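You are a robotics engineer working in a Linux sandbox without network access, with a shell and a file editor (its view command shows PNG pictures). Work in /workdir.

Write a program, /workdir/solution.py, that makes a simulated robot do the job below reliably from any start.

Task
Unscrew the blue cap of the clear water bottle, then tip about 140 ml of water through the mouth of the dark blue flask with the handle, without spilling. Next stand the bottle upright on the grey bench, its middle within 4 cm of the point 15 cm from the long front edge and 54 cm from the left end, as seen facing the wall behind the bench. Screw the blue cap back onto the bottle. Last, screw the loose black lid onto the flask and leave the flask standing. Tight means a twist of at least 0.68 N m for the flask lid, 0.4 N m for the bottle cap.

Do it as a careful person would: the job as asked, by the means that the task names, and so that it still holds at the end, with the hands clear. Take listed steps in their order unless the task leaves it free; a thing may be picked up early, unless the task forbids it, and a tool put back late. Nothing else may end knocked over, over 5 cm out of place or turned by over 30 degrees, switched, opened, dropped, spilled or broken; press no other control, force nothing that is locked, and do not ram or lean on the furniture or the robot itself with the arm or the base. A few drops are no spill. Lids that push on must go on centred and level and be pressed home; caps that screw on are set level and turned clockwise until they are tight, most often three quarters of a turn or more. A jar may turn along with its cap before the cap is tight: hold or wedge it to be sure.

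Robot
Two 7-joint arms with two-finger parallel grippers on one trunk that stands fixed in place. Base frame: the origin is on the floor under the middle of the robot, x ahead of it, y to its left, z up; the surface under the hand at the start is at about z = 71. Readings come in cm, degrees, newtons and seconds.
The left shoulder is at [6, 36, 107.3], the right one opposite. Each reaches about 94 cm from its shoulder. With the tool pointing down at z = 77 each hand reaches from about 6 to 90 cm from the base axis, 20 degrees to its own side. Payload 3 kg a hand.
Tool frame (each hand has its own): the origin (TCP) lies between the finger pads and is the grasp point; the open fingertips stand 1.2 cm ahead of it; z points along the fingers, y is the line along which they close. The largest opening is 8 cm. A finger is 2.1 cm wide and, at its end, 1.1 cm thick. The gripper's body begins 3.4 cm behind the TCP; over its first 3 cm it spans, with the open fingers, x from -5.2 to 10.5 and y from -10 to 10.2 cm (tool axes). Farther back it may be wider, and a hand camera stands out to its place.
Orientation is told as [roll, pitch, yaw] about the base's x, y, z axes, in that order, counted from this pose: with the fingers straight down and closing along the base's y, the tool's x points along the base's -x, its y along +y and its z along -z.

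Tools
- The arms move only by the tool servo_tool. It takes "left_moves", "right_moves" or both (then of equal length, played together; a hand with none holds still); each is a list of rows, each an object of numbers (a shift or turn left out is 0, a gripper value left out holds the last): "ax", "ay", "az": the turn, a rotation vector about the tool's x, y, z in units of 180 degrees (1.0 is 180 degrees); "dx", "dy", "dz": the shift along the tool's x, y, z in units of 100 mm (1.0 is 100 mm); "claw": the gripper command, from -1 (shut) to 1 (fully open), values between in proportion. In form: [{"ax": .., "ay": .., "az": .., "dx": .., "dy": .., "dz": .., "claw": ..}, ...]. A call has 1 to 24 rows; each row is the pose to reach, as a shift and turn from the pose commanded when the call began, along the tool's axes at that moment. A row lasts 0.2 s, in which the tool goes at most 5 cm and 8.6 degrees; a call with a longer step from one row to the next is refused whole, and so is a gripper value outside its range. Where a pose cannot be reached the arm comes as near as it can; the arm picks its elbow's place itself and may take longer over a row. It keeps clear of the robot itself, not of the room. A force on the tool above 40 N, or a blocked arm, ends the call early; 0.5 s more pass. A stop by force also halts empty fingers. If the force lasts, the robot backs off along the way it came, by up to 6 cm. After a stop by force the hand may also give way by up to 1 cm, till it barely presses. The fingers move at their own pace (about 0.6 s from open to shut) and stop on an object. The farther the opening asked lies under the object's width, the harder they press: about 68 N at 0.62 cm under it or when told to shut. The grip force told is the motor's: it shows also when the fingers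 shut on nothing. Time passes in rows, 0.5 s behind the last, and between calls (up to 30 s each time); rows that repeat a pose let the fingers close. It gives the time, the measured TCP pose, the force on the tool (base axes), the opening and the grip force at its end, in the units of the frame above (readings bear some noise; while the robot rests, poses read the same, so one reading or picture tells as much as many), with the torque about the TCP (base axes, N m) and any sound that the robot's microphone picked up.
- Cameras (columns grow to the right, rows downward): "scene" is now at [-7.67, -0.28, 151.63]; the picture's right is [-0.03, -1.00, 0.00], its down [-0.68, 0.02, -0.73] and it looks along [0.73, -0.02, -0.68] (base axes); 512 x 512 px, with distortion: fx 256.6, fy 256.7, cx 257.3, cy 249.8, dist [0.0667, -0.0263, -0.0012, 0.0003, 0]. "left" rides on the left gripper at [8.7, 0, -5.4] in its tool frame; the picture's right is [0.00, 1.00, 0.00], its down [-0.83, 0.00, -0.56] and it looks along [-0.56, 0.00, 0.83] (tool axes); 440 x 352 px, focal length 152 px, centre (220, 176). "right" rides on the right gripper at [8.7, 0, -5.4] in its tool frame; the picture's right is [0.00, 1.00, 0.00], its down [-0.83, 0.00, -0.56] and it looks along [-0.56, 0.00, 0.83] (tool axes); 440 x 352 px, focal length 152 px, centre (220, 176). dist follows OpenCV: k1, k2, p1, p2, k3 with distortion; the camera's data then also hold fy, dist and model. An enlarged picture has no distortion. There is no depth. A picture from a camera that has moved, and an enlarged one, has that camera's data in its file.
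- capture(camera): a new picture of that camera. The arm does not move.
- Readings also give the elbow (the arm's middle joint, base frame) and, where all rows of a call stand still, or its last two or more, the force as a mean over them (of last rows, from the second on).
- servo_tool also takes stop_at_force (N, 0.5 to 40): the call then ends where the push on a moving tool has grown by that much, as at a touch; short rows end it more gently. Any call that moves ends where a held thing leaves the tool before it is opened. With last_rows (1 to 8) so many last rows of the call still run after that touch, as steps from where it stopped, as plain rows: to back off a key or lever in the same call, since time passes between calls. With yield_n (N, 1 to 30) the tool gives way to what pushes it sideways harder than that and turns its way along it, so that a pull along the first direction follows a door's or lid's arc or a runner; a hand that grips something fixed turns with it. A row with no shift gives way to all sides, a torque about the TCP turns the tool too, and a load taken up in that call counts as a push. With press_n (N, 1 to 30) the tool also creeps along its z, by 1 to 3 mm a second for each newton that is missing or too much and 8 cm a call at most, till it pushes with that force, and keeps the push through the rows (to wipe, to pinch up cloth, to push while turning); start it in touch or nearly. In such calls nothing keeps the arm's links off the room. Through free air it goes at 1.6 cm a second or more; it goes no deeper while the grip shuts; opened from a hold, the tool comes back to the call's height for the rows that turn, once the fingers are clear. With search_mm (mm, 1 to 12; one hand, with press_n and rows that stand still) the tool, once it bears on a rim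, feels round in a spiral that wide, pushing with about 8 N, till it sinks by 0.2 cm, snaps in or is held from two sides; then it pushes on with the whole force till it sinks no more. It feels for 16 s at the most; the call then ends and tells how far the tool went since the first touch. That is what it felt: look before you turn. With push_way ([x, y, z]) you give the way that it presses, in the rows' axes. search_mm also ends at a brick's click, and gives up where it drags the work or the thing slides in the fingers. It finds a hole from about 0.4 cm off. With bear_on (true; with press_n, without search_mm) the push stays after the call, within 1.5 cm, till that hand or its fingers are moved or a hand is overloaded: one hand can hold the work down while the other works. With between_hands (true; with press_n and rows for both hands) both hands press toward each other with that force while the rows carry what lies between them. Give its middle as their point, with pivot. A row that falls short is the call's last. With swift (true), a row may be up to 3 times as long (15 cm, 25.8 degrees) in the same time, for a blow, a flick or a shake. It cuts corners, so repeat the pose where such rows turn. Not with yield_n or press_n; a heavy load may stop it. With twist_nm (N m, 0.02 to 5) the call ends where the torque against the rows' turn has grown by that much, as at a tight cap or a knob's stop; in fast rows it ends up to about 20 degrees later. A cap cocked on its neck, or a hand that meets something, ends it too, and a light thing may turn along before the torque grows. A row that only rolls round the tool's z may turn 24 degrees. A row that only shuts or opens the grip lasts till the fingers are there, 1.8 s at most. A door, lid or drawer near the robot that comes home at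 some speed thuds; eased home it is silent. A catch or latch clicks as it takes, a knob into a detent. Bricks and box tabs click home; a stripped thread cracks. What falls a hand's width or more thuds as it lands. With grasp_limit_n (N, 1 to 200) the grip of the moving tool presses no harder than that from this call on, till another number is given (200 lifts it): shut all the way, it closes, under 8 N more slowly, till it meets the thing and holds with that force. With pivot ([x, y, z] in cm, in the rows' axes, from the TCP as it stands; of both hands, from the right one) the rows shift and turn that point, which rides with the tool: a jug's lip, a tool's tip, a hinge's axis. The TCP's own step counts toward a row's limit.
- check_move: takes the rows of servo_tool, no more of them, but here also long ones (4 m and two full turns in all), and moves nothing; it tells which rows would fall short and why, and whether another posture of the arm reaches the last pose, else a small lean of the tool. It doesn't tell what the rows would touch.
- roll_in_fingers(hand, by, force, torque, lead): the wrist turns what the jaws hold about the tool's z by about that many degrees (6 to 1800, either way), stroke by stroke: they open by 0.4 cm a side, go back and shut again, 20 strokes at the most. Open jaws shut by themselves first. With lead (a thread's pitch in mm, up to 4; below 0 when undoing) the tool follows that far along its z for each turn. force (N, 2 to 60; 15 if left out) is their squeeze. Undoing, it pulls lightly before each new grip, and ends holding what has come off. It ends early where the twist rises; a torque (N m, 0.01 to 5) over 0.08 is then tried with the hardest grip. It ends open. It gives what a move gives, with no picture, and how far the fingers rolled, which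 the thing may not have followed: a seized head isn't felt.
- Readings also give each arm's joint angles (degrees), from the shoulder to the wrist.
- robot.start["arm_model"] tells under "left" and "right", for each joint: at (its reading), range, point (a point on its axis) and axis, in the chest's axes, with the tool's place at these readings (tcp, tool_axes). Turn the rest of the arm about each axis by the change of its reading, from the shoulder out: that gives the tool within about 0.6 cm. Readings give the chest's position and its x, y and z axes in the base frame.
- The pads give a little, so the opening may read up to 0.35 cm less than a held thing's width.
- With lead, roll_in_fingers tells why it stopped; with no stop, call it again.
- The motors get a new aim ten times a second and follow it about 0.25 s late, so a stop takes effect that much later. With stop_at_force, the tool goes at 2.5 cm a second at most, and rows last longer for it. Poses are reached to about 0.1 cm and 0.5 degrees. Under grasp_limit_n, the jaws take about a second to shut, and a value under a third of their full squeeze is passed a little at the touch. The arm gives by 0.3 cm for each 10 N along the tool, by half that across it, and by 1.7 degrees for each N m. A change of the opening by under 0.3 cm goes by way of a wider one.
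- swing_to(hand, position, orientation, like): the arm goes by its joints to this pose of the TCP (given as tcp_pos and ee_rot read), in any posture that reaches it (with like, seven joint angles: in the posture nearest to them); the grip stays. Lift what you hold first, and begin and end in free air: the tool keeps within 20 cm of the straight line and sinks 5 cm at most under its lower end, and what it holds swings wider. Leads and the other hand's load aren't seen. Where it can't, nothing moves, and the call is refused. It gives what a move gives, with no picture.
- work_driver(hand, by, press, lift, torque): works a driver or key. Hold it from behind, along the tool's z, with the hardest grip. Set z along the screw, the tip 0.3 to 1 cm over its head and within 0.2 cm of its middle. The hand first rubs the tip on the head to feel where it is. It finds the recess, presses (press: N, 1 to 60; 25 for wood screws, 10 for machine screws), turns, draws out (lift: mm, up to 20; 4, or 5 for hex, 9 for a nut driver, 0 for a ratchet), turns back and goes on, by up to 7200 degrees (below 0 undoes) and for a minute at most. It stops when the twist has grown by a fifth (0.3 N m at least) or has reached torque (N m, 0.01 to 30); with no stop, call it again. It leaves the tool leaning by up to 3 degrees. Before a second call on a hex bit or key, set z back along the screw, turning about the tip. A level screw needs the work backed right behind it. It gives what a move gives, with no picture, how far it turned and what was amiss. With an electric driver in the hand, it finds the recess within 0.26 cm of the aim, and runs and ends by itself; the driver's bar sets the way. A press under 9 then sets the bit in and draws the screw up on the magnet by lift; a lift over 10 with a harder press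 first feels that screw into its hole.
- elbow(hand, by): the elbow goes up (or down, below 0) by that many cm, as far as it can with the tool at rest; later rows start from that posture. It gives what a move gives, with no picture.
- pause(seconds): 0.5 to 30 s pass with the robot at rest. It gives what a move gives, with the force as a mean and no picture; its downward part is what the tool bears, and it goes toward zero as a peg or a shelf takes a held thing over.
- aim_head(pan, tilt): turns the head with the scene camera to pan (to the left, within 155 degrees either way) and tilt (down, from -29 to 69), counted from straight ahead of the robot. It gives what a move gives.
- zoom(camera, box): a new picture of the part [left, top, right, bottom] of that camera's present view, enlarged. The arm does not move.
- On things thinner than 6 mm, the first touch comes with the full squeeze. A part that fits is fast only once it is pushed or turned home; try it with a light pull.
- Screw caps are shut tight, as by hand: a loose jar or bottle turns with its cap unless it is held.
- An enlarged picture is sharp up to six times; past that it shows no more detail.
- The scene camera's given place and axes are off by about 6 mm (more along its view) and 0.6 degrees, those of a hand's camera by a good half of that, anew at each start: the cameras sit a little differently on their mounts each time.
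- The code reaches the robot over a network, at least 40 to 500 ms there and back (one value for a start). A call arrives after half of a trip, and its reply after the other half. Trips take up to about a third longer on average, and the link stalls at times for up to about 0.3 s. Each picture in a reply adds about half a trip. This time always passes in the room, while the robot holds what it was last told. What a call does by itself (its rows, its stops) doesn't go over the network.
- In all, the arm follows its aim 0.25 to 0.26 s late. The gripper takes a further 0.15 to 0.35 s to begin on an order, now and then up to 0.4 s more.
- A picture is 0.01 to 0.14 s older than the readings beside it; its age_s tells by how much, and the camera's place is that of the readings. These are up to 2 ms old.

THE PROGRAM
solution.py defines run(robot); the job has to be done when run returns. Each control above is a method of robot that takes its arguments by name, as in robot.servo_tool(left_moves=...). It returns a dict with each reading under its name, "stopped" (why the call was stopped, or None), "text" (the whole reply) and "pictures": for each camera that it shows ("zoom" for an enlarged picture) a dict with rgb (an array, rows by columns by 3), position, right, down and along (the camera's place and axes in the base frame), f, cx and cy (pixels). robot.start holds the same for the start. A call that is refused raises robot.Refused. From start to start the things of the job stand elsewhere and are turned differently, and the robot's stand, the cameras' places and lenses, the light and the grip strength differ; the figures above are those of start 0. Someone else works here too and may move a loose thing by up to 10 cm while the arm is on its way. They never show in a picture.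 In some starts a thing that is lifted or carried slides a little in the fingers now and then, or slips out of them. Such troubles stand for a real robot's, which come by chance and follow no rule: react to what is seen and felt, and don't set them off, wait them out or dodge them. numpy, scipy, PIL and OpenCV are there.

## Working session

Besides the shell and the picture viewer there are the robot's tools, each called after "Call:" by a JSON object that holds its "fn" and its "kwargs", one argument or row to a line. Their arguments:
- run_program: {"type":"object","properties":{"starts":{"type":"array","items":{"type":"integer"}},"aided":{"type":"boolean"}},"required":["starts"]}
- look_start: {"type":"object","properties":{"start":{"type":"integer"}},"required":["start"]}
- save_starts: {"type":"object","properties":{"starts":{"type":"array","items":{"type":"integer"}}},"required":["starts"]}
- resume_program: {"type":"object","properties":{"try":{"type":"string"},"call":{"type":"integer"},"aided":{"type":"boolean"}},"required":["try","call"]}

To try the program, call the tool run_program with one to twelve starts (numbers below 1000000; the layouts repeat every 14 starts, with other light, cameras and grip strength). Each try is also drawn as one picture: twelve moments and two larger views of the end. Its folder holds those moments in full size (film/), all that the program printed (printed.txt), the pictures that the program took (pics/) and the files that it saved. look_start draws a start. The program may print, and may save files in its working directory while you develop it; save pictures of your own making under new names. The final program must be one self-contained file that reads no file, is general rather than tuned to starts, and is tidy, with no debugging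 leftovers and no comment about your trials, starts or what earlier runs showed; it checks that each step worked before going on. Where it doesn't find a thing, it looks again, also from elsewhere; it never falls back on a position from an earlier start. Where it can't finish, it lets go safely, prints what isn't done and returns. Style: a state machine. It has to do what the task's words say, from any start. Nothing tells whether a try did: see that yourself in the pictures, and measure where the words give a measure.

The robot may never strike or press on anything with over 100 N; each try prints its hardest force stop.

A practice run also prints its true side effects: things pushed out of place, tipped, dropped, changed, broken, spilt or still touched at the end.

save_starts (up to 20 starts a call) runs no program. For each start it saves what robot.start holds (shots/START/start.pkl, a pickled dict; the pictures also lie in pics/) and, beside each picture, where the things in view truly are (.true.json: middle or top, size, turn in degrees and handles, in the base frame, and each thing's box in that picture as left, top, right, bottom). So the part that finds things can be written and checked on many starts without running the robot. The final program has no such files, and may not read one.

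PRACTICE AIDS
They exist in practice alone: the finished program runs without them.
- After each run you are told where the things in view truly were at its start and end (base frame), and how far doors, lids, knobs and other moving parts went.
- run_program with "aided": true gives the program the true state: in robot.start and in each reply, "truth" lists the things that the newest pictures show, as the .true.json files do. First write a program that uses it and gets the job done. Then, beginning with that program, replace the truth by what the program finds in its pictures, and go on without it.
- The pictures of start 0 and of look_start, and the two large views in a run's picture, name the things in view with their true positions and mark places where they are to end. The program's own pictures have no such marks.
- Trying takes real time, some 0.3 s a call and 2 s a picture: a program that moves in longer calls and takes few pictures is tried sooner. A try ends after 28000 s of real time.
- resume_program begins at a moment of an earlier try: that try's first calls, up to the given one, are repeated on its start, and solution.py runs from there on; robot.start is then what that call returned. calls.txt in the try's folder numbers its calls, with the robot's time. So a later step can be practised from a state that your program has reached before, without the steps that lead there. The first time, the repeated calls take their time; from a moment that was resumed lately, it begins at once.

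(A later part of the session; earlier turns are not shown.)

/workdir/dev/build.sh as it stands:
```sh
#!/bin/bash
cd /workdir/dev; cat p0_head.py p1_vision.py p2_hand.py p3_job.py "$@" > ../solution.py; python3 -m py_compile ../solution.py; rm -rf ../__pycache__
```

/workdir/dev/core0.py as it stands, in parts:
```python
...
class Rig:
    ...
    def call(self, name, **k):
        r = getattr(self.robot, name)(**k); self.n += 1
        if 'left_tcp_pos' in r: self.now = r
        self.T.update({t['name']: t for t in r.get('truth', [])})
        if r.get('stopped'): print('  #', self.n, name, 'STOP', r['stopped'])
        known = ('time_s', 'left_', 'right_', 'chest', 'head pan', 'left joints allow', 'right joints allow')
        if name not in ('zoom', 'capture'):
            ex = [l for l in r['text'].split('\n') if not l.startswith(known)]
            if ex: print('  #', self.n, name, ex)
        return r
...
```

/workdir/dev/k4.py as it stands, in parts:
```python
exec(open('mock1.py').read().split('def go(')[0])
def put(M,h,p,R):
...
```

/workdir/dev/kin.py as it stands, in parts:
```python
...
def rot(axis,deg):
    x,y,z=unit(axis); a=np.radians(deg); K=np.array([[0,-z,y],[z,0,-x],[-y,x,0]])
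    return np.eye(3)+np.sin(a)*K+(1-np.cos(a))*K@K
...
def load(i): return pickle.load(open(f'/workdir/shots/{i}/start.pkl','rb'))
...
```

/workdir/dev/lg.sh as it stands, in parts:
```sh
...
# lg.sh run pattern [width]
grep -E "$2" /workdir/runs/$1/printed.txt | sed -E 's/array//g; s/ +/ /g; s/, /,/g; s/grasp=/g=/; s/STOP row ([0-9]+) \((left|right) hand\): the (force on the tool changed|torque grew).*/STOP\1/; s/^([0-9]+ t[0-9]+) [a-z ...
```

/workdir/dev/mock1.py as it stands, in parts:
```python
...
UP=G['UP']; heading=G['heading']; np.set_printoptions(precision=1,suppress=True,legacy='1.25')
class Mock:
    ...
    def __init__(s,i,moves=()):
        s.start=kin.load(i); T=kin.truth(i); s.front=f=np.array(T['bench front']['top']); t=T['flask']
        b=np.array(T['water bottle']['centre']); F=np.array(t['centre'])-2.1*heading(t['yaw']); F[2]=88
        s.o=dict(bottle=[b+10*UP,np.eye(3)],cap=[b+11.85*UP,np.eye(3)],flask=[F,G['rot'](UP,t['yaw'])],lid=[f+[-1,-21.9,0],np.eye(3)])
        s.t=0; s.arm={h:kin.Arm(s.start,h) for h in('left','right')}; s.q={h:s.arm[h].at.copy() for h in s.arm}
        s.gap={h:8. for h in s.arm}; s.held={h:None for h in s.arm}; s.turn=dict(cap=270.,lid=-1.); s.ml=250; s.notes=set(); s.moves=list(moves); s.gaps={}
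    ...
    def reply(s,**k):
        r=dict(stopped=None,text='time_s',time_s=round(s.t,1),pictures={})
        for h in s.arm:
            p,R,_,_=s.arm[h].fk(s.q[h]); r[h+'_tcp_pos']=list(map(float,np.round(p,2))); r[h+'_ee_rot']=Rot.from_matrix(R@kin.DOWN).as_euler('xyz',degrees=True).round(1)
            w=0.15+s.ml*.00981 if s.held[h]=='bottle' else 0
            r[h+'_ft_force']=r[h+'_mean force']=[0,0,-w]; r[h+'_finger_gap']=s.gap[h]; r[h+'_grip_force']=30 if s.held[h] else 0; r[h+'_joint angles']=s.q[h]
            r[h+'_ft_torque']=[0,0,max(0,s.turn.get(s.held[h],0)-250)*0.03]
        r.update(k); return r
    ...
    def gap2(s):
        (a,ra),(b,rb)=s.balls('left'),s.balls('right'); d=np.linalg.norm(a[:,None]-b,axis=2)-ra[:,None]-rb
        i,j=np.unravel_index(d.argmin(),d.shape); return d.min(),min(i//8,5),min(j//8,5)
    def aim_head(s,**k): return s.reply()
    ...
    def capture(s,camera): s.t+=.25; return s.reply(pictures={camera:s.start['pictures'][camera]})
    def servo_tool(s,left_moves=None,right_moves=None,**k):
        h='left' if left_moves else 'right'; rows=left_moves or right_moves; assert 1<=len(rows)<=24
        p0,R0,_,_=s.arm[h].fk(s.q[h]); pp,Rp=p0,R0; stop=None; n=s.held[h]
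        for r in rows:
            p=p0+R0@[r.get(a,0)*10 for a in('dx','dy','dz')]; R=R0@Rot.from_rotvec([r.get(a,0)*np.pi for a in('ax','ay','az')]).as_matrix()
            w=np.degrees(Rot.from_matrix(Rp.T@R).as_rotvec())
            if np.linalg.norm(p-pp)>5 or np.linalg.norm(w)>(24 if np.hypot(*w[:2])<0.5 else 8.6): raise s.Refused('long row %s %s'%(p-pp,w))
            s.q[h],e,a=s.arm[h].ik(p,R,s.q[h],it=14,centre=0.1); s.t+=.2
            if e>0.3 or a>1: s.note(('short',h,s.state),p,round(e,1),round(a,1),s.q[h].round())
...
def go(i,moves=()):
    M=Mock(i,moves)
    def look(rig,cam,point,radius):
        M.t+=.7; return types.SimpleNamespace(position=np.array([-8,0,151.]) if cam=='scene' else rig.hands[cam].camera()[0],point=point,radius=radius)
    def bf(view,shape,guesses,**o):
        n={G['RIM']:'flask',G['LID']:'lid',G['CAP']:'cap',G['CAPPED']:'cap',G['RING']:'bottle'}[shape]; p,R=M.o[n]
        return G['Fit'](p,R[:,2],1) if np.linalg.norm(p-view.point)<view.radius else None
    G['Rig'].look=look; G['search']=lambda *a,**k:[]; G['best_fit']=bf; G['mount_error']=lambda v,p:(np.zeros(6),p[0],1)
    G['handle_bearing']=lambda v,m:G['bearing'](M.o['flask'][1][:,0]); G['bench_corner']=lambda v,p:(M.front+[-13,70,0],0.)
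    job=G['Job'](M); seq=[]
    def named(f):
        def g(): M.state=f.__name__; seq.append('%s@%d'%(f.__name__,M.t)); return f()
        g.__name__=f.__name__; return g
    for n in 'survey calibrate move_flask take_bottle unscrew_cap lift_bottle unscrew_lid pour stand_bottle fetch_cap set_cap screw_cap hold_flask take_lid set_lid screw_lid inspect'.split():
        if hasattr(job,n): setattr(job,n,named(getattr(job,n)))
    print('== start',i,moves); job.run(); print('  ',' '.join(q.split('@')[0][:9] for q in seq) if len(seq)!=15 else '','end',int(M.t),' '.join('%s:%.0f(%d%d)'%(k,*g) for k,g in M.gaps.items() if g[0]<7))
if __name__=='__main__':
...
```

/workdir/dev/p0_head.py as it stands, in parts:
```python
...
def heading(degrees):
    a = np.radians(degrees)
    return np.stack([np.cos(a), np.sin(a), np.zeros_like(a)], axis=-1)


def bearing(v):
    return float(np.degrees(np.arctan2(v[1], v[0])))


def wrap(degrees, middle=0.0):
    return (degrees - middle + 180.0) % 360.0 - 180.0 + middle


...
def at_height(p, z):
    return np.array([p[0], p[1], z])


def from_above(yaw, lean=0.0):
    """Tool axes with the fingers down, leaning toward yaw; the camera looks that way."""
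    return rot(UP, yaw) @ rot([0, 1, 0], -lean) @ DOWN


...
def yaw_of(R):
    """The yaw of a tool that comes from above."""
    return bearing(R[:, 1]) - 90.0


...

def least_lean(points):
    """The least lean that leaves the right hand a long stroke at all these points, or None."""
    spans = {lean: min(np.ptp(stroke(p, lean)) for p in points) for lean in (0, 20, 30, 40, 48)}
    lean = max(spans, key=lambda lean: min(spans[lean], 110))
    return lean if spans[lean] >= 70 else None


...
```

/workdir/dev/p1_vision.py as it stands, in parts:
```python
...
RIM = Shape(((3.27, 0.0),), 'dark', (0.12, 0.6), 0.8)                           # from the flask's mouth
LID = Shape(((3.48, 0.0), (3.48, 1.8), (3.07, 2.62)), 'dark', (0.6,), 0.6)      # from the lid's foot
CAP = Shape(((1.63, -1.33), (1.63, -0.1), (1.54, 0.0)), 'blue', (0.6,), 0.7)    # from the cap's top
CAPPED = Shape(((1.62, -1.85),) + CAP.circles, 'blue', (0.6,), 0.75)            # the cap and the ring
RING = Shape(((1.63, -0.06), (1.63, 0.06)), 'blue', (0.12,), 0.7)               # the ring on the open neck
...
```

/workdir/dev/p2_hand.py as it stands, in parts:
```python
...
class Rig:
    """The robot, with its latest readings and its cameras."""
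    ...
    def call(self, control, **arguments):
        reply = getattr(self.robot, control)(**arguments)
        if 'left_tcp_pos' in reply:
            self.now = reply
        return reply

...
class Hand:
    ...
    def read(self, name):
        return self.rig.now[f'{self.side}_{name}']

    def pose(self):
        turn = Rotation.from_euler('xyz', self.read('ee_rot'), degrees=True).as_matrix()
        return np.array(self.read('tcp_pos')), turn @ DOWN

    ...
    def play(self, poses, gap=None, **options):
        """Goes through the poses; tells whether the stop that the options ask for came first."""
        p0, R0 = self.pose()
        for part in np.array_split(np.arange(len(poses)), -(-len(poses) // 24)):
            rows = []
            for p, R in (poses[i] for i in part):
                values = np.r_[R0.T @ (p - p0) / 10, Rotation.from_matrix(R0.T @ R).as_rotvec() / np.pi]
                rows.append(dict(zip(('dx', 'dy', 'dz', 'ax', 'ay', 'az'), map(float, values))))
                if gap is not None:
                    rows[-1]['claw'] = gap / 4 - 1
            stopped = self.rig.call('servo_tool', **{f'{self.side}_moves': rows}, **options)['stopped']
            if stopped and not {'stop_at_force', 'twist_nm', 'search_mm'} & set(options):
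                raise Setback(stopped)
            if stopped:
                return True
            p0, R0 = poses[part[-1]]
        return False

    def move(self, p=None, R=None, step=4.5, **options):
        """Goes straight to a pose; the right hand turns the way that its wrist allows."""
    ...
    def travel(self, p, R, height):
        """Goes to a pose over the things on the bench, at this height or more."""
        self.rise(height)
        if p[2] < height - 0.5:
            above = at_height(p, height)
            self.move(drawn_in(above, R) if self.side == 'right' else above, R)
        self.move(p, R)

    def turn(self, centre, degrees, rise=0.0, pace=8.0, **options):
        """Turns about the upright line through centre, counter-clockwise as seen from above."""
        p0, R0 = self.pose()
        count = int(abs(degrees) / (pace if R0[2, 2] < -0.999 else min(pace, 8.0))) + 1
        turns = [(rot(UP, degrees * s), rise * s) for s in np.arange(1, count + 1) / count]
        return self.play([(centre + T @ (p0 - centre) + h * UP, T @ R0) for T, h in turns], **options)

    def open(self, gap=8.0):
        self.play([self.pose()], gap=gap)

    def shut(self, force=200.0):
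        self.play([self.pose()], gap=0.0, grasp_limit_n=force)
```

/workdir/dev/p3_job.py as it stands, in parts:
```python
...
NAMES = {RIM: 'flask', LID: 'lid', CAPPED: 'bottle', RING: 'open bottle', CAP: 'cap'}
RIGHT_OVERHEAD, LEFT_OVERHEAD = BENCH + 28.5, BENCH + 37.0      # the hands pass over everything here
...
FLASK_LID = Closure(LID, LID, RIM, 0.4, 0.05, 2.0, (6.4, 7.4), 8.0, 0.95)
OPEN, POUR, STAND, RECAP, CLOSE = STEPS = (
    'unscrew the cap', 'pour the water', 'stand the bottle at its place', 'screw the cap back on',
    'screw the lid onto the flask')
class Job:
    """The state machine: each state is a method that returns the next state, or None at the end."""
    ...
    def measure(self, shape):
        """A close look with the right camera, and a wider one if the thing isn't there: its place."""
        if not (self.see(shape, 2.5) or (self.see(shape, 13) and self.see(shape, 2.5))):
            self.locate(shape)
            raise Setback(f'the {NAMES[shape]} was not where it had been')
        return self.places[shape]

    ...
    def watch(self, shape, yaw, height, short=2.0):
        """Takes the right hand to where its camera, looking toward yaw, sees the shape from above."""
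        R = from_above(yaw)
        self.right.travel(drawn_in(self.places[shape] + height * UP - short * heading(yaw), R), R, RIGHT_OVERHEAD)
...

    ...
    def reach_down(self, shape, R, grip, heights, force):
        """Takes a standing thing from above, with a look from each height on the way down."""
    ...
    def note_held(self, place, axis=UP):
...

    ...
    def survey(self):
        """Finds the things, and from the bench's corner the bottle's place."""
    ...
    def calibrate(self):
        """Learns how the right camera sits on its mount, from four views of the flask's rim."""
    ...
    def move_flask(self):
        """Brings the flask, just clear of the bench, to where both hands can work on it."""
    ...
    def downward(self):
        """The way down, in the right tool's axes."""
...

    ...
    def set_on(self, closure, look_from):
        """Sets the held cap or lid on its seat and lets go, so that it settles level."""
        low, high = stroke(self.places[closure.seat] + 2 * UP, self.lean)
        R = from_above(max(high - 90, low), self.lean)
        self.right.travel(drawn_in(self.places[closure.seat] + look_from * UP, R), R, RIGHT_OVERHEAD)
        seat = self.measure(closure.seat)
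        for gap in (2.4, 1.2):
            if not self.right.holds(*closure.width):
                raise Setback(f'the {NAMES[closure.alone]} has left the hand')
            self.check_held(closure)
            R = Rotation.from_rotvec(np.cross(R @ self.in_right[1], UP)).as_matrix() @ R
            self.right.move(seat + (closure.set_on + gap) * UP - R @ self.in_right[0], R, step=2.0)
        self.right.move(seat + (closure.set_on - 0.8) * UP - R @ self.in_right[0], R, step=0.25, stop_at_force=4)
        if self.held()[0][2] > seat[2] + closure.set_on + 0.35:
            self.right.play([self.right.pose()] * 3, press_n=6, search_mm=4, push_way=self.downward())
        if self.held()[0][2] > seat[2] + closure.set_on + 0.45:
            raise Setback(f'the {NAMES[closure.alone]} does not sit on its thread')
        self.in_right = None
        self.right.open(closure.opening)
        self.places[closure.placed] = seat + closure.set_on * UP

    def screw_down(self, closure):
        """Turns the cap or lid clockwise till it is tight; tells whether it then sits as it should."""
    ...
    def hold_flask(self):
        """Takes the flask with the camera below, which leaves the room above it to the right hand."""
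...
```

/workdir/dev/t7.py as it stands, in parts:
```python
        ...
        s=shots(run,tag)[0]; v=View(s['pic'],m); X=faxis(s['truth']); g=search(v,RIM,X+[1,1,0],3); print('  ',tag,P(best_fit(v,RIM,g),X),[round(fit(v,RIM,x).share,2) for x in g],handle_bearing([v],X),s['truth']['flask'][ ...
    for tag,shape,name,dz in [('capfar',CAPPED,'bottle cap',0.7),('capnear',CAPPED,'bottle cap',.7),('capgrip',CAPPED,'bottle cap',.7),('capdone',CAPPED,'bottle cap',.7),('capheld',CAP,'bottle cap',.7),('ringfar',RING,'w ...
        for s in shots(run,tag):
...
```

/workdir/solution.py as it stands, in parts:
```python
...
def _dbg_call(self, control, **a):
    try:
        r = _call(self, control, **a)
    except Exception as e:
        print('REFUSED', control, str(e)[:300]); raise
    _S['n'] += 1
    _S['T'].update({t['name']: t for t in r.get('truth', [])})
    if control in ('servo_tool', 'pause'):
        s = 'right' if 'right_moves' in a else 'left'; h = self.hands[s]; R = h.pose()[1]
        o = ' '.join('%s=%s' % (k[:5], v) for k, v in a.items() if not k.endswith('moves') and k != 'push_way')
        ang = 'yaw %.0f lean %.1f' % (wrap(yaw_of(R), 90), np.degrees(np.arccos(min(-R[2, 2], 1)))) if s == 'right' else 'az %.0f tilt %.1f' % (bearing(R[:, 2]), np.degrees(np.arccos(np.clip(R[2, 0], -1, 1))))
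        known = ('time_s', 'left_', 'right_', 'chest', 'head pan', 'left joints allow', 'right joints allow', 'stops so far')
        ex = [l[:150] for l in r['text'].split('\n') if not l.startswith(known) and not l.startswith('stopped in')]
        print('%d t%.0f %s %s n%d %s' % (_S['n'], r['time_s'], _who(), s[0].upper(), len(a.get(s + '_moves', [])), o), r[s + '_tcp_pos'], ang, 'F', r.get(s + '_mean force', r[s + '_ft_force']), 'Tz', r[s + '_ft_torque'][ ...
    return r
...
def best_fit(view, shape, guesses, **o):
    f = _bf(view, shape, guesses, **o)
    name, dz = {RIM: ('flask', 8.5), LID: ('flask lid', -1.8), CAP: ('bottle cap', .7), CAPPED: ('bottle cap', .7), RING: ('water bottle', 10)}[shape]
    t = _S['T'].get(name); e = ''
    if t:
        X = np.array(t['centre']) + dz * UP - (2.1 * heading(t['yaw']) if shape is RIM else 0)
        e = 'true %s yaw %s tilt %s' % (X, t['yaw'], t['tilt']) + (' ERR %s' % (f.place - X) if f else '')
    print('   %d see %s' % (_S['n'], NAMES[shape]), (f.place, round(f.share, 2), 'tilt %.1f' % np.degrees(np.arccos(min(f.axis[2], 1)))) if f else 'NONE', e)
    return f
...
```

```bash
cd /workdir/dev && python3 - <<'EOF'
s=open('mock1.py').read()
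s=s.replace("        i,j=np.unravel_index","        d[40:,40:]+=5.5\n        i,j=np.unravel_index").replace("if g[0]<7))","if g[0]<8 and (g[1:]!=(5,5) or g[0]<6)))")
open('mock1.py','w').write(s)
EOF
cat > mall.sh <<'EOF'
#!/bin/bash
cd /workdir/dev; for i in 0 1 2 3 4 5 6 7 8 9 10 11 12 13; do python3 mock1.py $i > /tmp/m$i.txt 2>&1 & done; wait; for i in 0 1 2 3 4 5 6 7 8 9 10 11 12 13; do grep -v "^Poured\|All steps" /tmp/m$i.txt | cut -c1-250 | tr '\n' ' '; echo; done
EOF
chmod +x mall.sh; ./mall.sh
cat > dbg.py <<'EOF'


# ======== development only
import time as _time, traceback as _tb, sys as _sys, pickle as _pk
np.set_printoptions(precision=2, suppress=True, linewidth=200, legacy='1.25')
_S = dict(n=0, T={}, t0=_time.time(), zoom=0, trace=[], t=0, job=None, short=[], hard=0)
_log = open('log.txt', 'w')
_print = print
def _L(*a):
    _print(*a, file=_log, flush=True)
def print(*a, **k):
    _L(*a); _S['short'].append('#%d ' % _S['n'] + ' '.join(map(str, a))[:130])
def _v(x): return '[' + ','.join('%.2f' % v for v in x) + ']'
_call = Rig.call
def _who():
    w = [f.name for f in _tb.extract_stack()[:-2] if f.name in Job.__dict__ and f.name != 'run']
    return '>'.join(w[:1] + w[1:][-1:])
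def _dbg_call(self, control, **a):
    try:
        r = _call(self, control, **a)
    except Exception as e:
        print('REFUSED', control, str(e)[:300]); raise
    _S['n'] += 1; _S['zoom'] += control == 'zoom'
    _S['T'].update({t['name']: t for t in r.get('truth', [])})
    if control in ('servo_tool', 'pause'):
        _S['t'] = r['time_s']
        s = 'right' if 'right_moves' in a else 'left'; h = self.hands[s]; R = h.pose()[1]
        o = ' '.join('%s=%s' % (k[:4], v) for k, v in a.items() if not k.endswith('moves') and k != 'push_way')
        ang = 'y%.0f l%.1f' % (wrap(yaw_of(R), 90), np.degrees(np.arccos(min(-R[2, 2], 1)))) if s == 'right' else 'az%.0f t%.1f' % (bearing(R[:, 2]), np.degrees(np.arccos(np.clip(R[2, 0], -1, 1))))
        known = ('time_s', 'left_', 'right_', 'chest', 'head pan', 'left joints allow', 'right joints allow', 'stops so far')
        ex = [l[:190] for l in r['text'].split('\n') if not l.startswith(known) and not l.startswith('stopped in')]
        st = r['stopped']
        st = '' if not st else 'STOP' + st[15:17] if ('changed by as much' in st or 'torque grew' in st) else 'STOP ' + st[11:160]
        _L('%d t%.0f %s %s%d %s' % (_S['n'], r['time_s'], _who(), s[0].upper(), len(a.get(s + '_moves', [])), o), _v(r[s + '_tcp_pos']), ang, 'F' + str(r.get(s + '_mean force', r[s + '_ft_force'])).replace(' ', ''), 'T%.2f' % r[s + '_ft_torque'][2], 'g%.2f/%.0f' % (r[s + '_finger_gap'], r[s + '_grip_force']), st, *ex)
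        _S['trace'].append(dict(n=_S['n'], who=_who(), q={k: r[k + '_joint angles'] for k in ('left', 'right')}))
        for l in ex:
            if l and 'search_mm' not in a: _S['short'].append('#%d %s' % (_S['n'], l[-90:]))
    return r
Rig.call = _dbg_call
_bf = best_fit
def best_fit(view, shape, guesses, **o):
    f = _bf(view, shape, guesses, **o)
    name, dz = {RIM: ('flask', 8.5), LID: ('flask lid', -1.8), CAP: ('bottle cap', .7), CAPPED: ('bottle cap', .7), RING: ('water bottle', 10)}[shape]
    t = _S['T'].get(name); e = ''; X = None
    if t:
        X = np.array(t['centre']) + dz * o.get('axis', UP) - (2.1 * heading(t['yaw']) if shape is RIM else 0)
        e = 'yaw %s tilt %s' % (t['yaw'], t['tilt']) + (' ERR %s' % _v(f.place - X) if f else ' true ' + _v(X))
    j = _S['job']
    if f and shape is RING and 'axis' in o:
        p, R = j.left.pose(); e += ' inleft ' + _v(R.T @ (f.place - p))
    if f and 'hinge' in o:
        p, R = j.right.pose(); e += ' inright ' + _v(R.T @ (f.place - p))
    _L('   %d z%d see %s' % (_S['n'], _S['zoom'], NAMES[shape]), '%s s%.2f a%.1f' % (_v(f.place), f.share, np.degrees(np.arccos(min(f.axis[2], 1)))) if f else 'NONE', e)
    _S['trace'].append(dict(n=_S['n'], zoom=_S['zoom'], who=_who(), name=NAMES[shape], guesses=guesses, options=o, fit=f and tuple(f), true=X, mount=j.rig.mounts['right'], left=j.left.pose(), right=j.right.pose()))
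    return f
def _loud(name):
    f = globals()[name]
    def g(*a, **k):
        r = f(*a, **k); _L('  ', name, r); return r
    globals()[name] = g
for _n in ('mount_error', 'handle_bearing', 'bench_corner', 'least_lean'): _loud(_n)
_sd = Job.screw_down
def _screw(self, c):
    ok = _sd(self, c); seat = self.places[c.seat]
    T = [l.split(' T')[1][:5] for l in open('log.txt') if 'screw_down R1 ' in l and ' T' in l]
    print('screwed', NAMES[c.alone], ok, 'T', T[-2], 'off', _v(self.places[c.placed] - seat - c.tight * UP)); return ok
Job.screw_down = _screw
def _body(job): job.run()
def run(robot):
    try:
        _S['job'] = Job(robot); _body(_S['job'])
    except Exception:
        _L(_tb.format_exc()); _S['short'].append(_tb.format_exc()[-500:])
    _pk.dump(_S['trace'], open('trace.pkl', 'wb'))
    _print('\n'.join(_S['short'][-22:])); _print('sim', int(_S['t']), 'real', int(_time.time() - _S['t0']))
EOF
cat > x1.py <<'EOF'
def _body(job):
    case = {50.22: 0}.get(round(job.left.pose()[0][0], 2))
    case = CASES[round(job.left.pose()[0][0], 2)]
    def tr(name):
        job.rig.call('capture', camera='right'); t = _S['T'][name]; return np.array(t['centre']), t
    job.survey(); job.calibrate(); job.move_flask()
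    if case[0] == 0:
        foot = job.watch(LID, 20, 28); foot = job.watch(LID, 20, 10)
        job.rig.look('right', foot, 5)
        for yaw in (165, 180, 195, 135, 90):
            out = []
            for h in (2.0, 1.7, 1.45):
                c, t = tr('flask lid')
                job.right.move(at_height(c, 71 + h), from_above(yaw), step=2.0, stop_at_force=8); job.right.shut(60.0)
                out.append((h, round(job.right.pose()[0][2], 2), job.right.read('finger_gap'), t['yaw'])); job.right.open()
            print(yaw, out)
    job.done.add(RECAP); job.hold_flask()
    foot = job.watch(LID, 20, 28); job.lean = 0
    job.reach_down(LID, from_above(100), 2.0, (12.0, 4.5), 60.0); job.note_held(at_height(tr('flask lid')[0], 71))
    R = from_above(130)
    job.right.travel(job.places[RIM] + 16 * UP, R, RIGHT_OVERHEAD)
    c, t = tr('flask'); seat = c + 8.5 * UP - 2.1 * heading(t['yaw']); print('seat', seat, job.measure(RIM))
    R = rot(heading(220), case[1]) @ R; off = case[0] * heading(130)
    job.right.move(seat + off + 1.6 * UP - R @ job.in_right[0], R, step=2.0)
    job.right.move(seat + off - 0.4 * UP - R @ job.in_right[0], R, step=0.25, stop_at_force=4)
    def say(w):
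        c, t = tr('flask lid'); print(w, _v(c - seat - 1.8 * UP), 'tilt', t['tilt'], 'yaw', t['yaw'], 'tcp', _v(job.right.pose()[0] - seat), job.right.read('ft_force'), job.right.read('ft_torque')[2], job.right.read('finger_gap')); return c
    print('case', case); say('down')
    if case[2]:
        job.right.open(); c = say('free')
        job.right.move(at_height(c, seat[2] + 2.4), from_above(130)); job.right.shut()
    c = say('grip')
    for k in range(2):
        job.right.turn(c, -85, pace=10, press_n=6, push_way=job.downward(), twist_nm=0.2); say('turn')
    job.right.open(); say('free')
    job.places[RIM] = seat
    job.screw_down(FLASK_LID); say('end')
EOF
python3 - <<'EOF'
import kin
C={}
for i,c in zip((0,1,2,3,6,11),((0,0,1),(0.3,0,0),(0.5,0,1),(0.8,0,1),(0.1,5,0),(0.3,8,1))): C[round(kin.load(i)['left_tcp_pos'][0],2)]=c
print(C); open('x1.py','a').write('CASES = %r\n'%C)
EOF
./build.sh dbg.py x1.py
```

```text
== start 0 ()    MOCK ('short', 'right', 'screw_cap') [62.  15.  94.1] 0.9 0.2 [  34.   68.   15.   28.   -0.   98. -134.]     end 423 set_lid:7(45) screw_lid:3(45) 
== start 1 ()     end 406 unscrew_cap:7(25) set_lid:7(45) screw_lid:3(45) 
== start 2 ()     end 405 unscrew_cap:6(25) lift_bottle:8(25) pour:8(25) set_lid:7(45) screw_lid:3(45) 
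== start 3 ()     end 402 set_lid:7(45) screw_lid:3(45) 
== start 4 ()    MOCK ('short', 'left', 'inspect') [ 39.1  13.5 103.9] 0.6 0.6 [  -1.  -28.   16.  173.  127.   75. -149.]     end 407 unscrew_cap:5(25) lift_bottle:6(25) pour:6(25) set_lid:6(45) screw_lid:3(45) 
== start 5 ()     end 439 unscrew_cap:5(25) set_cap:7(25) set_lid:8(45) screw_lid:3(45) 
== start 6 ()     end 408 unscrew_cap:7(25) set_lid:7(45) screw_lid:3(45) 
== start 7 ()     end 451 unscrew_cap:6(25) set_cap:7(25) set_lid:8(45) screw_lid:3(45) 
== start 8 ()     end 433 unscrew_cap:5(25) lift_bottle:6(25) pour:7(25) set_lid:7(45) screw_lid:3(45) 
== start 9 ()     end 406 unscrew_cap:5(25) lift_bottle:5(25) pour:6(25) set_lid:7(45) screw_lid:3(45) 
== start 10 ()    MOCK ('short', 'right', 'screw_cap') [60.9 18.9 94.2] 1.0 0.3 [  34.   67.   18.   33.    0.   91. -118.]     end 422 set_lid:7(45) screw_lid:3(45) 
== start 11 ()     end 403 unscrew_cap:6(25) lift_bottle:7(25) pour:7(25) set_lid:7(45) screw_lid:3(45) 
== start 12 ()     end 406 unscrew_cap:6(25) lift_bottle:8(25) pour:8(25) set_lid:7(45) screw_lid:3(45) 
== start 13 ()     end 406 unscrew_cap:6(25) lift_bottle:7(25) pour:7(25) set_lid:7(45) screw_lid:3(45) 
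{50.22: (0, 0, 1), 50.15: (0.3, 0, 0), 57.76: (0.5, 0, 1), 45.29: (0.8, 0, 1), 43.05: (0.1, 5, 0), 55.7: (0.3, 8, 1)}
```

Call:
{"fn": "run_program", "kwargs": {
  "starts": [0,1,2,3,6,11],
  "aided": true
}}

```text
start 0: the program ran to its end; ended at 218 s after 176 calls; force stops 0; side effects: flask is still touched; picture: runs/010_start0/film.png
truly, at the start (base frame, cm): water bottle middle [65.5, 16.9, 82.5], turned 157.0 degrees; flask middle [52.1, 3.5, 79.5], turned 13.0 degrees; bench front top [60.0, -1.0, 71.0], turned -90.0 degrees; bottle cap middle [65.5, 16.9, 93.6], turned 157.0 degrees; flask lid middle [59.0, -22.9, 72.8], turned -90.0 degrees
truly, at the end (base frame, cm): water bottle middle [65.5, 16.9, 82.5], turned 157.0 degrees; flask middle [55.2, -7.8, 79.5], turned -38.0 degrees; bench front top [60.0, -1.0, 71.0], turned -90.0 degrees; flask lid middle [53.6, -6.5, 89.9], turned -53.0 degrees; bottle cap middle [65.5, 16.9, 93.6], turned 157.0 degrees; mobile phone middle [80.3, 15.0, 71.5], turned -20.0 degrees; marker cap middle [75.0, -33.9, 72.0], turned 179.0 degrees; right front corner flap middle [90.2, -6.8, 74.0], turned to 0.0 degrees (shut 0.0, open 90.0); front wall middle [90.0, 3.2, 74.0], turned to 0.0 degrees (shut 0.0, open 90.0); black marker pen middle [74.8, -38.9, 71.9], turned 180.0 degrees; left front corner flap middle [90.0, 13.2, 74.2], turned to 3.6 degrees (shut 0.0, open 90.0)
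truly, parts that move: front wall turns from 0 (shut) to 90 (open) degrees: 0 at the start, 0 to 0 on the way, 0 at the end; left front corner flap turns from 0 (shut) to 90 (open) degrees: 3.6 at the start, 3.6 to 3.6 on the way, 3.6 at the end; right front corner flap turns from 0 (shut) to 90 (open) degrees: 0 at the start, 0 to 0 on the way, 0 at the end; left front corner flap turns from 0 (shut) to 90 (open) degrees: 3.6 at the start, 3.6 to 3.6 on the way, 3.6 at the end; left front corner flap turns from 0 (shut) to 90 (open) degrees: 1.1 at the start, 1.1 to 1.1 on the way, 1.1 at the end; top cabinet drawer slides from 0 (shut) to 455 (open) mm: 0 at the start, 0 to 0 on the way, 0 at the end; right side wall turns from 0 (shut) to 90 (open) degrees: 0 at the start, 0 to 0 on the way, 0 at the end; middle cabinet drawer slides from 0 (shut) to 455 (open) mm: 0 at the start, 0 to 0 on the way, 0 at the end
#64 165 [(2.0, 72.85, 7.17, -90.0), (1.7, 72.72, 7.18, -90.0), (1.45, 72.38, 7.16, -90.0)]
#76 180 [(2.0, 73.05, 7.09, -90.0), (1.7, 72.69, 7.09, -90.0), (1.45, 72.56, 7.07, -90.0)]
#88 195 [(2.0, 72.89, 7.14, -90.0), (1.7, 72.68, 7.18, -90.0), (1.45, 72.41, 7.13, -90.0)]
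#100 135 [(2.0, 73.07, 6.75, -90.0), (1.7, 72.66, 6.8, -90.0), (1.45, 72.58, 6.76, -90.0)]
#112 90 [(2.0, 72.93, 6.85, -90.0), (1.7, 72.68, 6.8, -90.0), (1.45, 72.39, 6.86, -90.0)]
#146 seat [53.66 -6.73 88.  ] [53.87 -6.72 88.17]
#148 case (0, 0, 1)
#149 down [0.04,0.03,0.50] tilt 0 yaw -60.0 tcp [0.01,0.05,2.50] [0.7, 0.3, -0.3] 0.02 6.79
#151 free [0.04,0.03,0.50] tilt 0 yaw -60.0 tcp [0.00,-0.06,2.49] [0.4, -0.1, 0.1] 0.01 8.0
#154 grip [0.14,0.03,0.50] tilt 0 yaw -60.0 tcp [0.04,0.10,2.39] [-0.9, 0.3, 0.7] 0.01 6.79
#156 turn [0.24,0.03,0.40] tilt 0 yaw -144.0 tcp [0.24,0.11,2.32] [-2.0, -1.1, 6.3] -0.01 6.79
#158 turn [0.14,-0.07,0.30] tilt 0 yaw 130.0 tcp [0.23,-0.11,2.23] [-0.6, -3.5, 5.5] 0.03 6.79
#160 free [0.14,-0.17,0.30] tilt 0 yaw 130.0 tcp [0.23,-0.13,2.23] [0.0, 0.5, 0.0] 0.03 8.0
#175 screwed lid True T 0.98  off [0.12,0.25,0.05]
#176 end [-0.06,0.23,0.10] tilt 0 yaw -53.0 tcp [0.12,-0.00,9.11] [0.3, 0.2, -0.4] 0.0 8.0
sim 216 real 498

start 1: the program ran to its end; ended at 200 s after 105 calls; force stops 1, the hardest at 40 N; side effects: none; picture: runs/010_start1/film.png
truly, at the start (base frame, cm): water bottle middle [55.3, 15.5, 82.5], turned 36.0 degrees; flask middle [67.3, -3.5, 79.5], turned 5.0 degrees; bench front top [60.0, -1.0, 71.0], turned -90.0 degrees; bottle cap middle [55.3, 15.5, 93.6], turned 36.0 degrees
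truly, at the end (base frame, cm): water bottle middle [55.3, 15.5, 82.5], turned 36.0 degrees; flask middle [53.1, -8.6, 79.5], turned -132.0 degrees; bench front top [60.0, -1.0, 71.0], turned -90.0 degrees; flask lid middle [54.5, -7.0, 89.9], turned -125.0 degrees; bottle cap middle [55.3, 15.5, 93.6], turned 36.0 degrees; right front corner flap tab middle [88.6, -5.3, 74.0], turned to 0.1 degrees (shut 0.0, open 60.0); marker cap middle [75.0, -33.9, 72.0], turned 179.0 degrees; mobile phone middle [80.3, 15.0, 71.5], turned -20.0 degrees; right front corner flap middle [90.2, -6.8, 74.0], turned to 0.0 degrees (shut 0.0, open 90.0); front wall middle [90.0, 3.2, 74.0], turned to 0.0 degrees (shut 0.0, open 90.0); front wall middle [90.0, 3.7, 73.9], turned to 0.0 degrees (shut 0.0, open 90.0); left front corner flap tab middle [88.4, 11.6, 74.1], turned to -0.0 degrees (shut 0.0, open 60.0)
truly, parts that move: right front corner flap tab turns from 0 (shut) to 60 (open) degrees: 0.1 at the start, 0.1 to 0.1 on the way, 0.1 at the end; right front corner flap turns from 0 (shut) to 90 (open) degrees: 0 at the start, 0 to 0 on the way, 0 at the end; right front corner flap turns from 0 (shut) to 90 (open) degrees: 0 at the start, 0 to 0 on the way, 0 at the end; front wall turns from 0 (shut) to 90 (open) degrees: 0 at the start, 0 to 0 on the way, 0 at the end; front wall turns from 0 (shut) to 90 (open) degrees: 0 at the start, 0 to 0 on the way, 0 at the end; left front corner flap turns from 0 (shut) to 90 (open) degrees: 3.6 at the start, 3.6 to 3.6 on the way, 3.6 at the end; left front corner flap tab turns from 0 (shut) to 60 (open) degrees: -0 at the start, -0 to -0 on the way, -0 at the end; left front corner flap turns from 0 (shut) to 90 (open) degrees: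 3.6 at the start, 3.6 to 3.6 on the way, 3.6 at the end
#68 seat [54.47 -6.88 88.  ] [54.59 -6.96 88.16]
#70 case (0.3, 0, 0)
#71 down [-0.07,0.28,0.50] tilt 1 yaw -59.0 tcp [0.03,0.10,3.06] [-0.7, -1.5, 2.9] 0.05 6.78
#72 grip [-0.07,0.18,0.50] tilt 1 yaw -59.0 tcp [0.03,0.10,3.06] [-0.7, -1.5, 2.9] 0.05 6.78
#74 turn [0.13,0.18,0.50] tilt 0 yaw -144.0 tcp [0.00,0.08,3.03] [0.7, -0.9, 5.7] 0.02 6.78
#76 turn [-0.17,-0.02,0.50] tilt 0 yaw 131.0 tcp [-0.27,0.11,2.98] [-0.5, -1.0, 4.9] -0.05 6.78
#78 free [-0.17,-0.02,0.50] tilt 0 yaw 131.0 tcp [-0.30,0.09,2.97] [-0.1, 0.2, 0.3] -0.02 8.0
st):
  File "solution.py", line 1252, in run
    _S['job'] = Job(robot); _body(_S['job'])
                            ~~~~~^^^^^^^^^^^
  File "solution.py", line 1293, in _body
    job.screw_down(FLASK_LID); say('end')
    ~~~~~~~~~~~~~~^^^^^^^^^^^
  File "solution.py", line 1247, in _screw
    print('screwed', NAMES[c.alone], ok, 'T', T[-2], 'off', _v(self.places[c.placed] - seat - c.tight * UP)); return ok
                                              ~^^^^
IndexError: list index out of range

sim 199 real 415

start 2: the program ran to its end; ended at 169 s after 97 calls; force stops 0; side effects: none; picture: runs/010_start2/film.png
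truly, at the start (base frame, cm): water bottle middle [51.4, 18.8, 82.5], turned 151.0 degrees; flask middle [49.7, 0.2, 79.5], turned 164.0 degrees; bench front top [55.0, 4.0, 71.0], turned -90.0 degrees; bottle cap middle [51.4, 18.8, 93.6], turned 151.0 degrees
truly, at the end (base frame, cm): water bottle middle [51.4, 18.8, 82.5], turned 151.0 degrees; flask middle [46.4, -0.2, 79.5], turned 150.0 degrees; bench front top [55.0, 4.0, 71.0], turned -90.0 degrees; flask lid middle [49.2, -1.6, 89.9], turned -133.0 degrees; bottle cap middle [51.4, 18.8, 93.6], turned 151.0 degrees; mobile phone middle [75.3, 20.0, 71.5], turned -20.0 degrees; marker cap middle [70.0, -28.9, 72.0], turned 179.0 degrees; right front corner flap middle [85.2, -1.8, 74.0], turned to 0.0 degrees (shut 0.0, open 90.0); front wall middle [85.0, 8.2, 74.0], turned to 0.0 degrees (shut 0.0, open 90.0); left front corner flap tab middle [83.4, 16.6, 74.1], turned to -0.0 degrees (shut 0.0, open 60.0)
truly, parts that move: right front corner flap turns from 0 (shut) to 90 (open) degrees: 0 at the start, 0 to 0 on the way, 0 at the end; front wall turns from 0 (shut) to 90 (open) degrees: 0 at the start, 0 to 0 on the way, 0 at the end; left front corner flap turns from 0 (shut) to 90 (open) degrees: 3.6 at the start, 3.6 to 3.6 on the way, 3.6 at the end; right front corner flap tab turns from 0 (shut) to 60 (open) degrees: 0.1 at the start, 0.1 to 0.1 on the way, 0.1 at the end; right front corner flap turns from 0 (shut) to 90 (open) degrees: 0 at the start, 0 to 0 on the way, 0 at the end; right front corner flap turns from 0 (shut) to 90 (open) degrees: 0 at the start, 0 to 0 on the way, 0 at the end; front wall turns from 0 (shut) to 90 (open) degrees: 0 at the start, 0 to 0 on the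 way, 0 at the end; front wall turns from 0 (shut) to 90 (open) degrees: 0 at the start, 0 to 0 on the way, 0 at the end
#56 seat [49.21 -1.5  88.  ] [49.3  -1.57 88.05]
#58 case (0.5, 0, 1)
#59 down [-0.21,0.40,0.10] tilt 0 yaw -60.0 tcp [-0.28,0.44,2.06] [-0.3, -1.0, -0.3] 0.02 6.77
#61 free [-0.31,0.40,0.10] tilt 0 yaw -60.0 tcp [-0.38,0.44,2.07] [-0.4, 0.7, -0.4] 0.0 8.0
#64 grip [-0.31,0.50,0.10] tilt 0 yaw -60.0 tcp [-0.28,0.44,2.31] [-0.3, -0.4, -0.4] 0.0 6.77
#66 turn [-0.31,0.50,0.10] tilt 0 yaw -145.0 tcp [-0.34,0.48,2.32] [-1.0, -2.3, 7.2] 0.06 6.77
#68 turn [-0.31,0.50,0.10] tilt 0 yaw 130.0 tcp [-0.29,0.48,2.29] [-0.6, -1.1, 5.8] 0.0 6.77
#70 free [-0.31,0.40,0.10] tilt 0 yaw 130.0 tcp [-0.29,0.45,2.29] [-0.7, 0.0, 0.5] -0.02 8.03
st):
  File "solution.py", line 1252, in run
    _S['job'] = Job(robot); _body(_S['job'])
                            ~~~~~^^^^^^^^^^^
  File "solution.py", line 1293, in _body
    job.screw_down(FLASK_LID); say('end')
    ~~~~~~~~~~~~~~^^^^^^^^^^^
  File "solution.py", line 1247, in _screw
    print('screwed', NAMES[c.alone], ok, 'T', T[-2], 'off', _v(self.places[c.placed] - seat - c.tight * UP)); return ok
                                              ~^^^^
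IndexError: list index out of range

sim 168 real 346

start 3: the program ran to its end; ended at 136 s after 90 calls; force stops 0; side effects: flask is still touched; picture: runs/010_start3/film.png
truly, at the start (base frame, cm): water bottle middle [61.1, 18.4, 82.5], turned 27.0 degrees; flask middle [49.3, 3.0, 79.5], turned -83.0 degrees; bench front top [55.0, 4.0, 71.0], turned -90.0 degrees; bottle cap middle [61.1, 18.4, 93.6], turned 27.0 degrees
truly, at the end (base frame, cm): water bottle middle [61.1, 18.4, 82.5], turned 27.0 degrees; flask middle [49.1, -2.9, 79.5], turned -84.0 degrees; bench front top [55.0, 4.0, 71.0], turned -90.0 degrees; flask lid middle [48.4, -0.3, 89.9], turned 130.0 degrees; bottle cap middle [61.1, 18.4, 93.6], turned 27.0 degrees; mobile phone middle [75.3, 20.0, 71.5], turned -20.0 degrees; marker cap middle [70.0, -28.9, 72.0], turned 179.0 degrees; right front corner flap middle [85.2, -1.8, 74.0], turned to 0.0 degrees (shut 0.0, open 90.0); front wall middle [85.0, 8.2, 74.0], turned to 0.0 degrees (shut 0.0, open 90.0); left front corner flap tab middle [83.4, 16.6, 74.1], turned to -0.0 degrees (shut 0.0, open 60.0); black marker pen middle [69.8, -33.9, 71.9], turned 180.0 degrees; left front corner flap middle [85.0, 18.2, 74.2], turned to 3.6 degrees (shut 0.0, open 90.0); left front corner flap middle [85.2, 18.7, 74.0], turned to 1.1 degrees (shut 0.0, open 90.0)
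truly, parts that move: front wall turns from 0 (shut) to 90 (open) degrees: 0 at the start, 0 to 0 on the way, 0 at the end; right front corner flap turns from 0 (shut) to 90 (open) degrees: 0 at the start, 0 to 0 on the way, 0 at the end; left front corner flap turns from 0 (shut) to 90 (open) degrees: 3.6 at the start, 3.6 to 3.6 on the way, 3.6 at the end; top cabinet drawer slides from 0 (shut) to 455 (open) mm: 0 at the start, 0 to 0 on the way, 0 at the end; right side wall turns from 0 (shut) to 90 (open) degrees: 0 at the start, 0 to 0 on the way, 0 at the end; middle cabinet drawer slides from 0 (shut) to 455 (open) mm: 0 at the start, 0 to 0 on the way, 0 at the end; front wall turns from 0 (shut) to 90 (open) degrees: 0 at the start, 0 to 0 on the way, 0 at the end; front wall turns from 0 (shut) to 90 (open) degrees: 0 at the start, 0 to 0 on the way, 0 at the end
#75 seat [48.88 -0.81 88.  ] [48.99 -0.96 88.07]
#77 case (0.8, 0, 1)
#78 down [-0.48,0.71,0.10] tilt 0 yaw -60.0 tcp [-0.46,0.64,2.17] [-0.3, 0.3, 1.0] -0.02 6.75
#80 free [-0.48,0.71,0.10] tilt 0 yaw -60.0 tcp [-0.46,0.65,2.17] [0.2, 0.3, -1.4] -0.03 8.0
#83 grip [-0.48,0.71,0.10] tilt 0 yaw -60.0 tcp [-0.57,0.76,2.45] [0.4, 0.2, -0.2] 0.02 6.77
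#85 turn [-0.38,0.71,0.10] tilt 0 yaw -145.0 tcp [-0.35,0.83,2.43] [1.0, -1.6, 6.3] -0.01 6.77
#87 turn [-0.48,0.61,0.10] tilt 0 yaw 130.0 tcp [-0.37,0.54,2.43] [1.9, -1.5, 3.4] 0.06 6.77
#89 free [-0.48,0.51,0.10] tilt 0 yaw 130.0 tcp [-0.37,0.50,2.43] [0.8, 0.1, 0.1] -0.03 7.99
#89 REFUSED servo_tool row 1 steps farther than a row can; nothing moved
   ~~~~~~~~~~~~~^^^^^^^^^^^^^^^^^^^^^^^^^^^^^^^^^^^^^^^^^^^^^^^^^^^^^^^^^
  File "solution.py", line 1201, in _dbg_call
    r = _call(self, control, **a)
  File "solution.py", line 373, in call
    reply = getattr(self.robot, control)(**arguments)
    return self._answer()
           ~~~~~~~~~~~~^^
Refused: row 1 steps farther than a row can; nothing moved

sim 135 real 307

start 6: the program ran to its end; ended at 153 s after 98 calls; force stops 1, the hardest at 40 N; side effects: flask is still touched; picture: runs/010_start6/film.png
truly, at the start (base frame, cm): water bottle middle [60.1, 20.2, 82.5], turned 142.0 degrees; flask middle [61.9, -1.8, 79.5], turned 117.0 degrees; bench front top [55.0, 4.0, 71.0], turned -90.0 degrees; bottle cap middle [60.1, 20.2, 93.6], turned 142.0 degrees; flask lid middle [54.0, -17.9, 72.8], turned -90.0 degrees
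truly, at the end (base frame, cm): water bottle middle [60.1, 20.2, 82.5], turned 142.0 degrees; flask middle [49.0, -3.7, 79.5], turned -92.0 degrees; bench front top [55.0, 4.0, 71.0], turned -90.0 degrees; flask lid middle [49.2, -1.7, 89.9], turned 169.0 degrees; bottle cap middle [60.1, 20.2, 93.6], turned 142.0 degrees; mobile phone middle [75.3, 20.0, 71.5], turned -20.0 degrees; marker cap middle [70.0, -28.9, 72.0], turned 179.0 degrees; right front corner flap middle [85.2, -1.8, 74.0], turned to 0.0 degrees (shut 0.0, open 90.0); front wall middle [85.0, 8.2, 74.0], turned to 0.0 degrees (shut 0.0, open 90.0); black marker pen middle [69.8, -33.9, 71.9], turned 180.0 degrees; left front corner flap middle [85.0, 18.2, 74.2], turned to 3.6 degrees (shut 0.0, open 90.0)
truly, parts that move: right front corner flap tab turns from 0 (shut) to 60 (open) degrees: 0.1 at the start, 0.1 to 0.1 on the way, 0.1 at the end; right front corner flap turns from 0 (shut) to 90 (open) degrees: 0 at the start, 0 to 0 on the way, 0 at the end; right front corner flap turns from 0 (shut) to 90 (open) degrees: 0 at the start, 0 to 0 on the way, 0 at the end; front wall turns from 0 (shut) to 90 (open) degrees: 0 at the start, 0 to 0 on the way, 0 at the end; front wall turns from 0 (shut) to 90 (open) degrees: 0 at the start, 0 to 0 on the way, 0 at the end; right side wall turns from 0 (shut) to 90 (open) degrees: 0 at the start, 0 to 0 on the way, 0 at the end; left front corner flap turns from 0 (shut) to 90 (open) degrees: 3.6 at the start, 3.6 to 3.6 on the way, 3.6 at the end; right side wall front tab turns from 0 (shut) to 60 (open) degrees: 0.1 at the start, 0.1 to 0.1 on the way, 0.1 at the end
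#68 seat [49.18 -1.81 88.  ] [49.23 -1.85 88.08]
#70 case (0.1, 5, 0)
#71 down [-0.08,0.21,0.70] tilt 5 yaw -60.0 tcp [0.01,0.05,2.87] [-0.3, -0.2, 0.6] 0.01 6.76
#72 grip [-0.08,0.21,0.70] tilt 5 yaw -60.0 tcp [0.01,0.05,2.87] [-0.3, -0.2, 0.6] 0.01 6.76
#74 turn [-0.08,0.11,0.60] tilt 3 yaw -119.0 tcp [-0.15,0.01,2.75] [1.8, 2.1, 4.4] 0.03 6.76
#76 turn [0.02,0.11,0.60] tilt 3 yaw 156.0 tcp [-0.15,0.15,2.77] [2.9, -2.8, 5.7] 0.03 6.76
#78 free [0.02,0.01,0.50] tilt 0 yaw 156.0 tcp [-0.11,0.12,2.75] [0.1, 0.4, -0.9] -0.01 8.01
#97 screwed lid True T 0.96  off [0.11,0.21,0.04]
#98 end [0.02,0.11,0.10] tilt 0 yaw 169.0 tcp [-0.06,0.03,9.09] [0.2, 0.5, 1.1] -0.01 8.0
sim 151 real 367

start 11: the program ran to its end; ended at 164 s after 104 calls; force stops 0; side effects: none; picture: runs/010_start11/film.png
truly, at the start (base frame, cm): water bottle middle [48.6, 18.7, 82.5], turned 47.0 degrees; flask middle [47.1, -5.5, 79.5], turned -127.0 degrees; bench front top [55.0, 4.0, 71.0], turned -90.0 degrees; bottle cap middle [48.6, 18.7, 93.6], turned 47.0 degrees; flask lid middle [54.0, -17.9, 72.8], turned -90.0 degrees
truly, at the end (base frame, cm): water bottle middle [48.6, 18.7, 82.5], turned 47.0 degrees; flask middle [45.9, -1.8, 79.5], turned -164.0 degrees; bench front top [55.0, 4.0, 71.0], turned -90.0 degrees; flask lid middle [49.1, -1.4, 89.9], turned -133.0 degrees; bottle cap middle [48.6, 18.7, 93.6], turned 47.0 degrees; mobile phone middle [75.3, 20.0, 71.5], turned -20.0 degrees; right front corner flap middle [85.2, -1.8, 74.0], turned to 0.0 degrees (shut 0.0, open 90.0); marker cap middle [70.0, -28.9, 72.0], turned 179.0 degrees; front wall middle [85.0, 8.2, 74.0], turned to 0.0 degrees (shut 0.0, open 90.0); left front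 corner flap tab middle [83.4, 16.6, 74.1], turned to -0.0 degrees (shut 0.0, open 60.0)
truly, parts that move: right front corner flap turns from 0 (shut) to 90 (open) degrees: 0 at the start, 0 to 0 on the way, 0 at the end; front wall turns from 0 (shut) to 90 (open) degrees: 0 at the start, 0 to 0 on the way, 0 at the end; front wall turns from 0 (shut) to 90 (open) degrees: 0 at the start, 0 to 0 on the way, 0 at the end; front wall turns from 0 (shut) to 90 (open) degrees: 0 at the start, 0 to 0 on the way, 0 at the end; left front corner flap tab turns from 0 (shut) to 60 (open) degrees: -0 at the start, -0 to -0 on the way, -0 at the end; left front corner flap turns from 0 (shut) to 90 (open) degrees: 3.6 at the start, 3.6 to 3.6 on the way, 3.6 at the end; left front corner flap turns from 0 (shut) to 90 (open) degrees: 3.6 at the start, 3.6 to 3.6 on the way, 3.6 at the end; left front corner flap turns from 0 (shut) to 90 (open) degrees: 1.1 at the start, 1.1 to 1.1 on the way, 1.1 at the end
#63 seat [48.88 -1.31 88.  ] [48.92 -1.49 88.04]
#65 case (0.3, 8, 1)
#66 down [-0.28,0.51,0.80] tilt 8 yaw -60.0 tcp [-0.23,0.45,2.67] [0.1, 0.8, -0.6] 0.03 6.81
#68 free [-0.18,0.41,0.10] tilt 0 yaw -60.0 tcp [-0.23,0.35,2.69] [0.2, -1.1, 0.1] 0.05 7.98
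#71 grip [-0.18,0.41,0.10] tilt 0 yaw -60.0 tcp [-0.15,0.37,2.41] [0.5, -0.6, -0.7] 0.01 6.77
#73 turn [-0.18,0.41,0.10] tilt 0 yaw -145.0 tcp [-0.22,0.44,2.37] [-1.3, -1.1, 7.2] 0.0 6.77
#75 turn [-0.18,0.41,0.10] tilt 0 yaw 130.0 tcp [-0.14,0.46,2.39] [-0.6, -0.6, 5.2] 0.01 6.77
#77 free [-0.18,0.41,0.10] tilt 0 yaw 129.0 tcp [-0.14,0.44,2.39] [0.0, 0.4, -0.2] 0.0 8.01
st):
  File "solution.py", line 1252, in run
    _S['job'] = Job(robot); _body(_S['job'])
                            ~~~~~^^^^^^^^^^^
  File "solution.py", line 1293, in _body
    job.screw_down(FLASK_LID); say('end')
    ~~~~~~~~~~~~~~^^^^^^^^^^^
  File "solution.py", line 1247, in _screw
    print('screwed', NAMES[c.alone], ok, 'T', T[-2], 'off', _v(self.places[c.placed] - seat - c.tight * UP)); return ok
                                              ~^^^^
IndexError: list index out of range

sim 163 real 349
```

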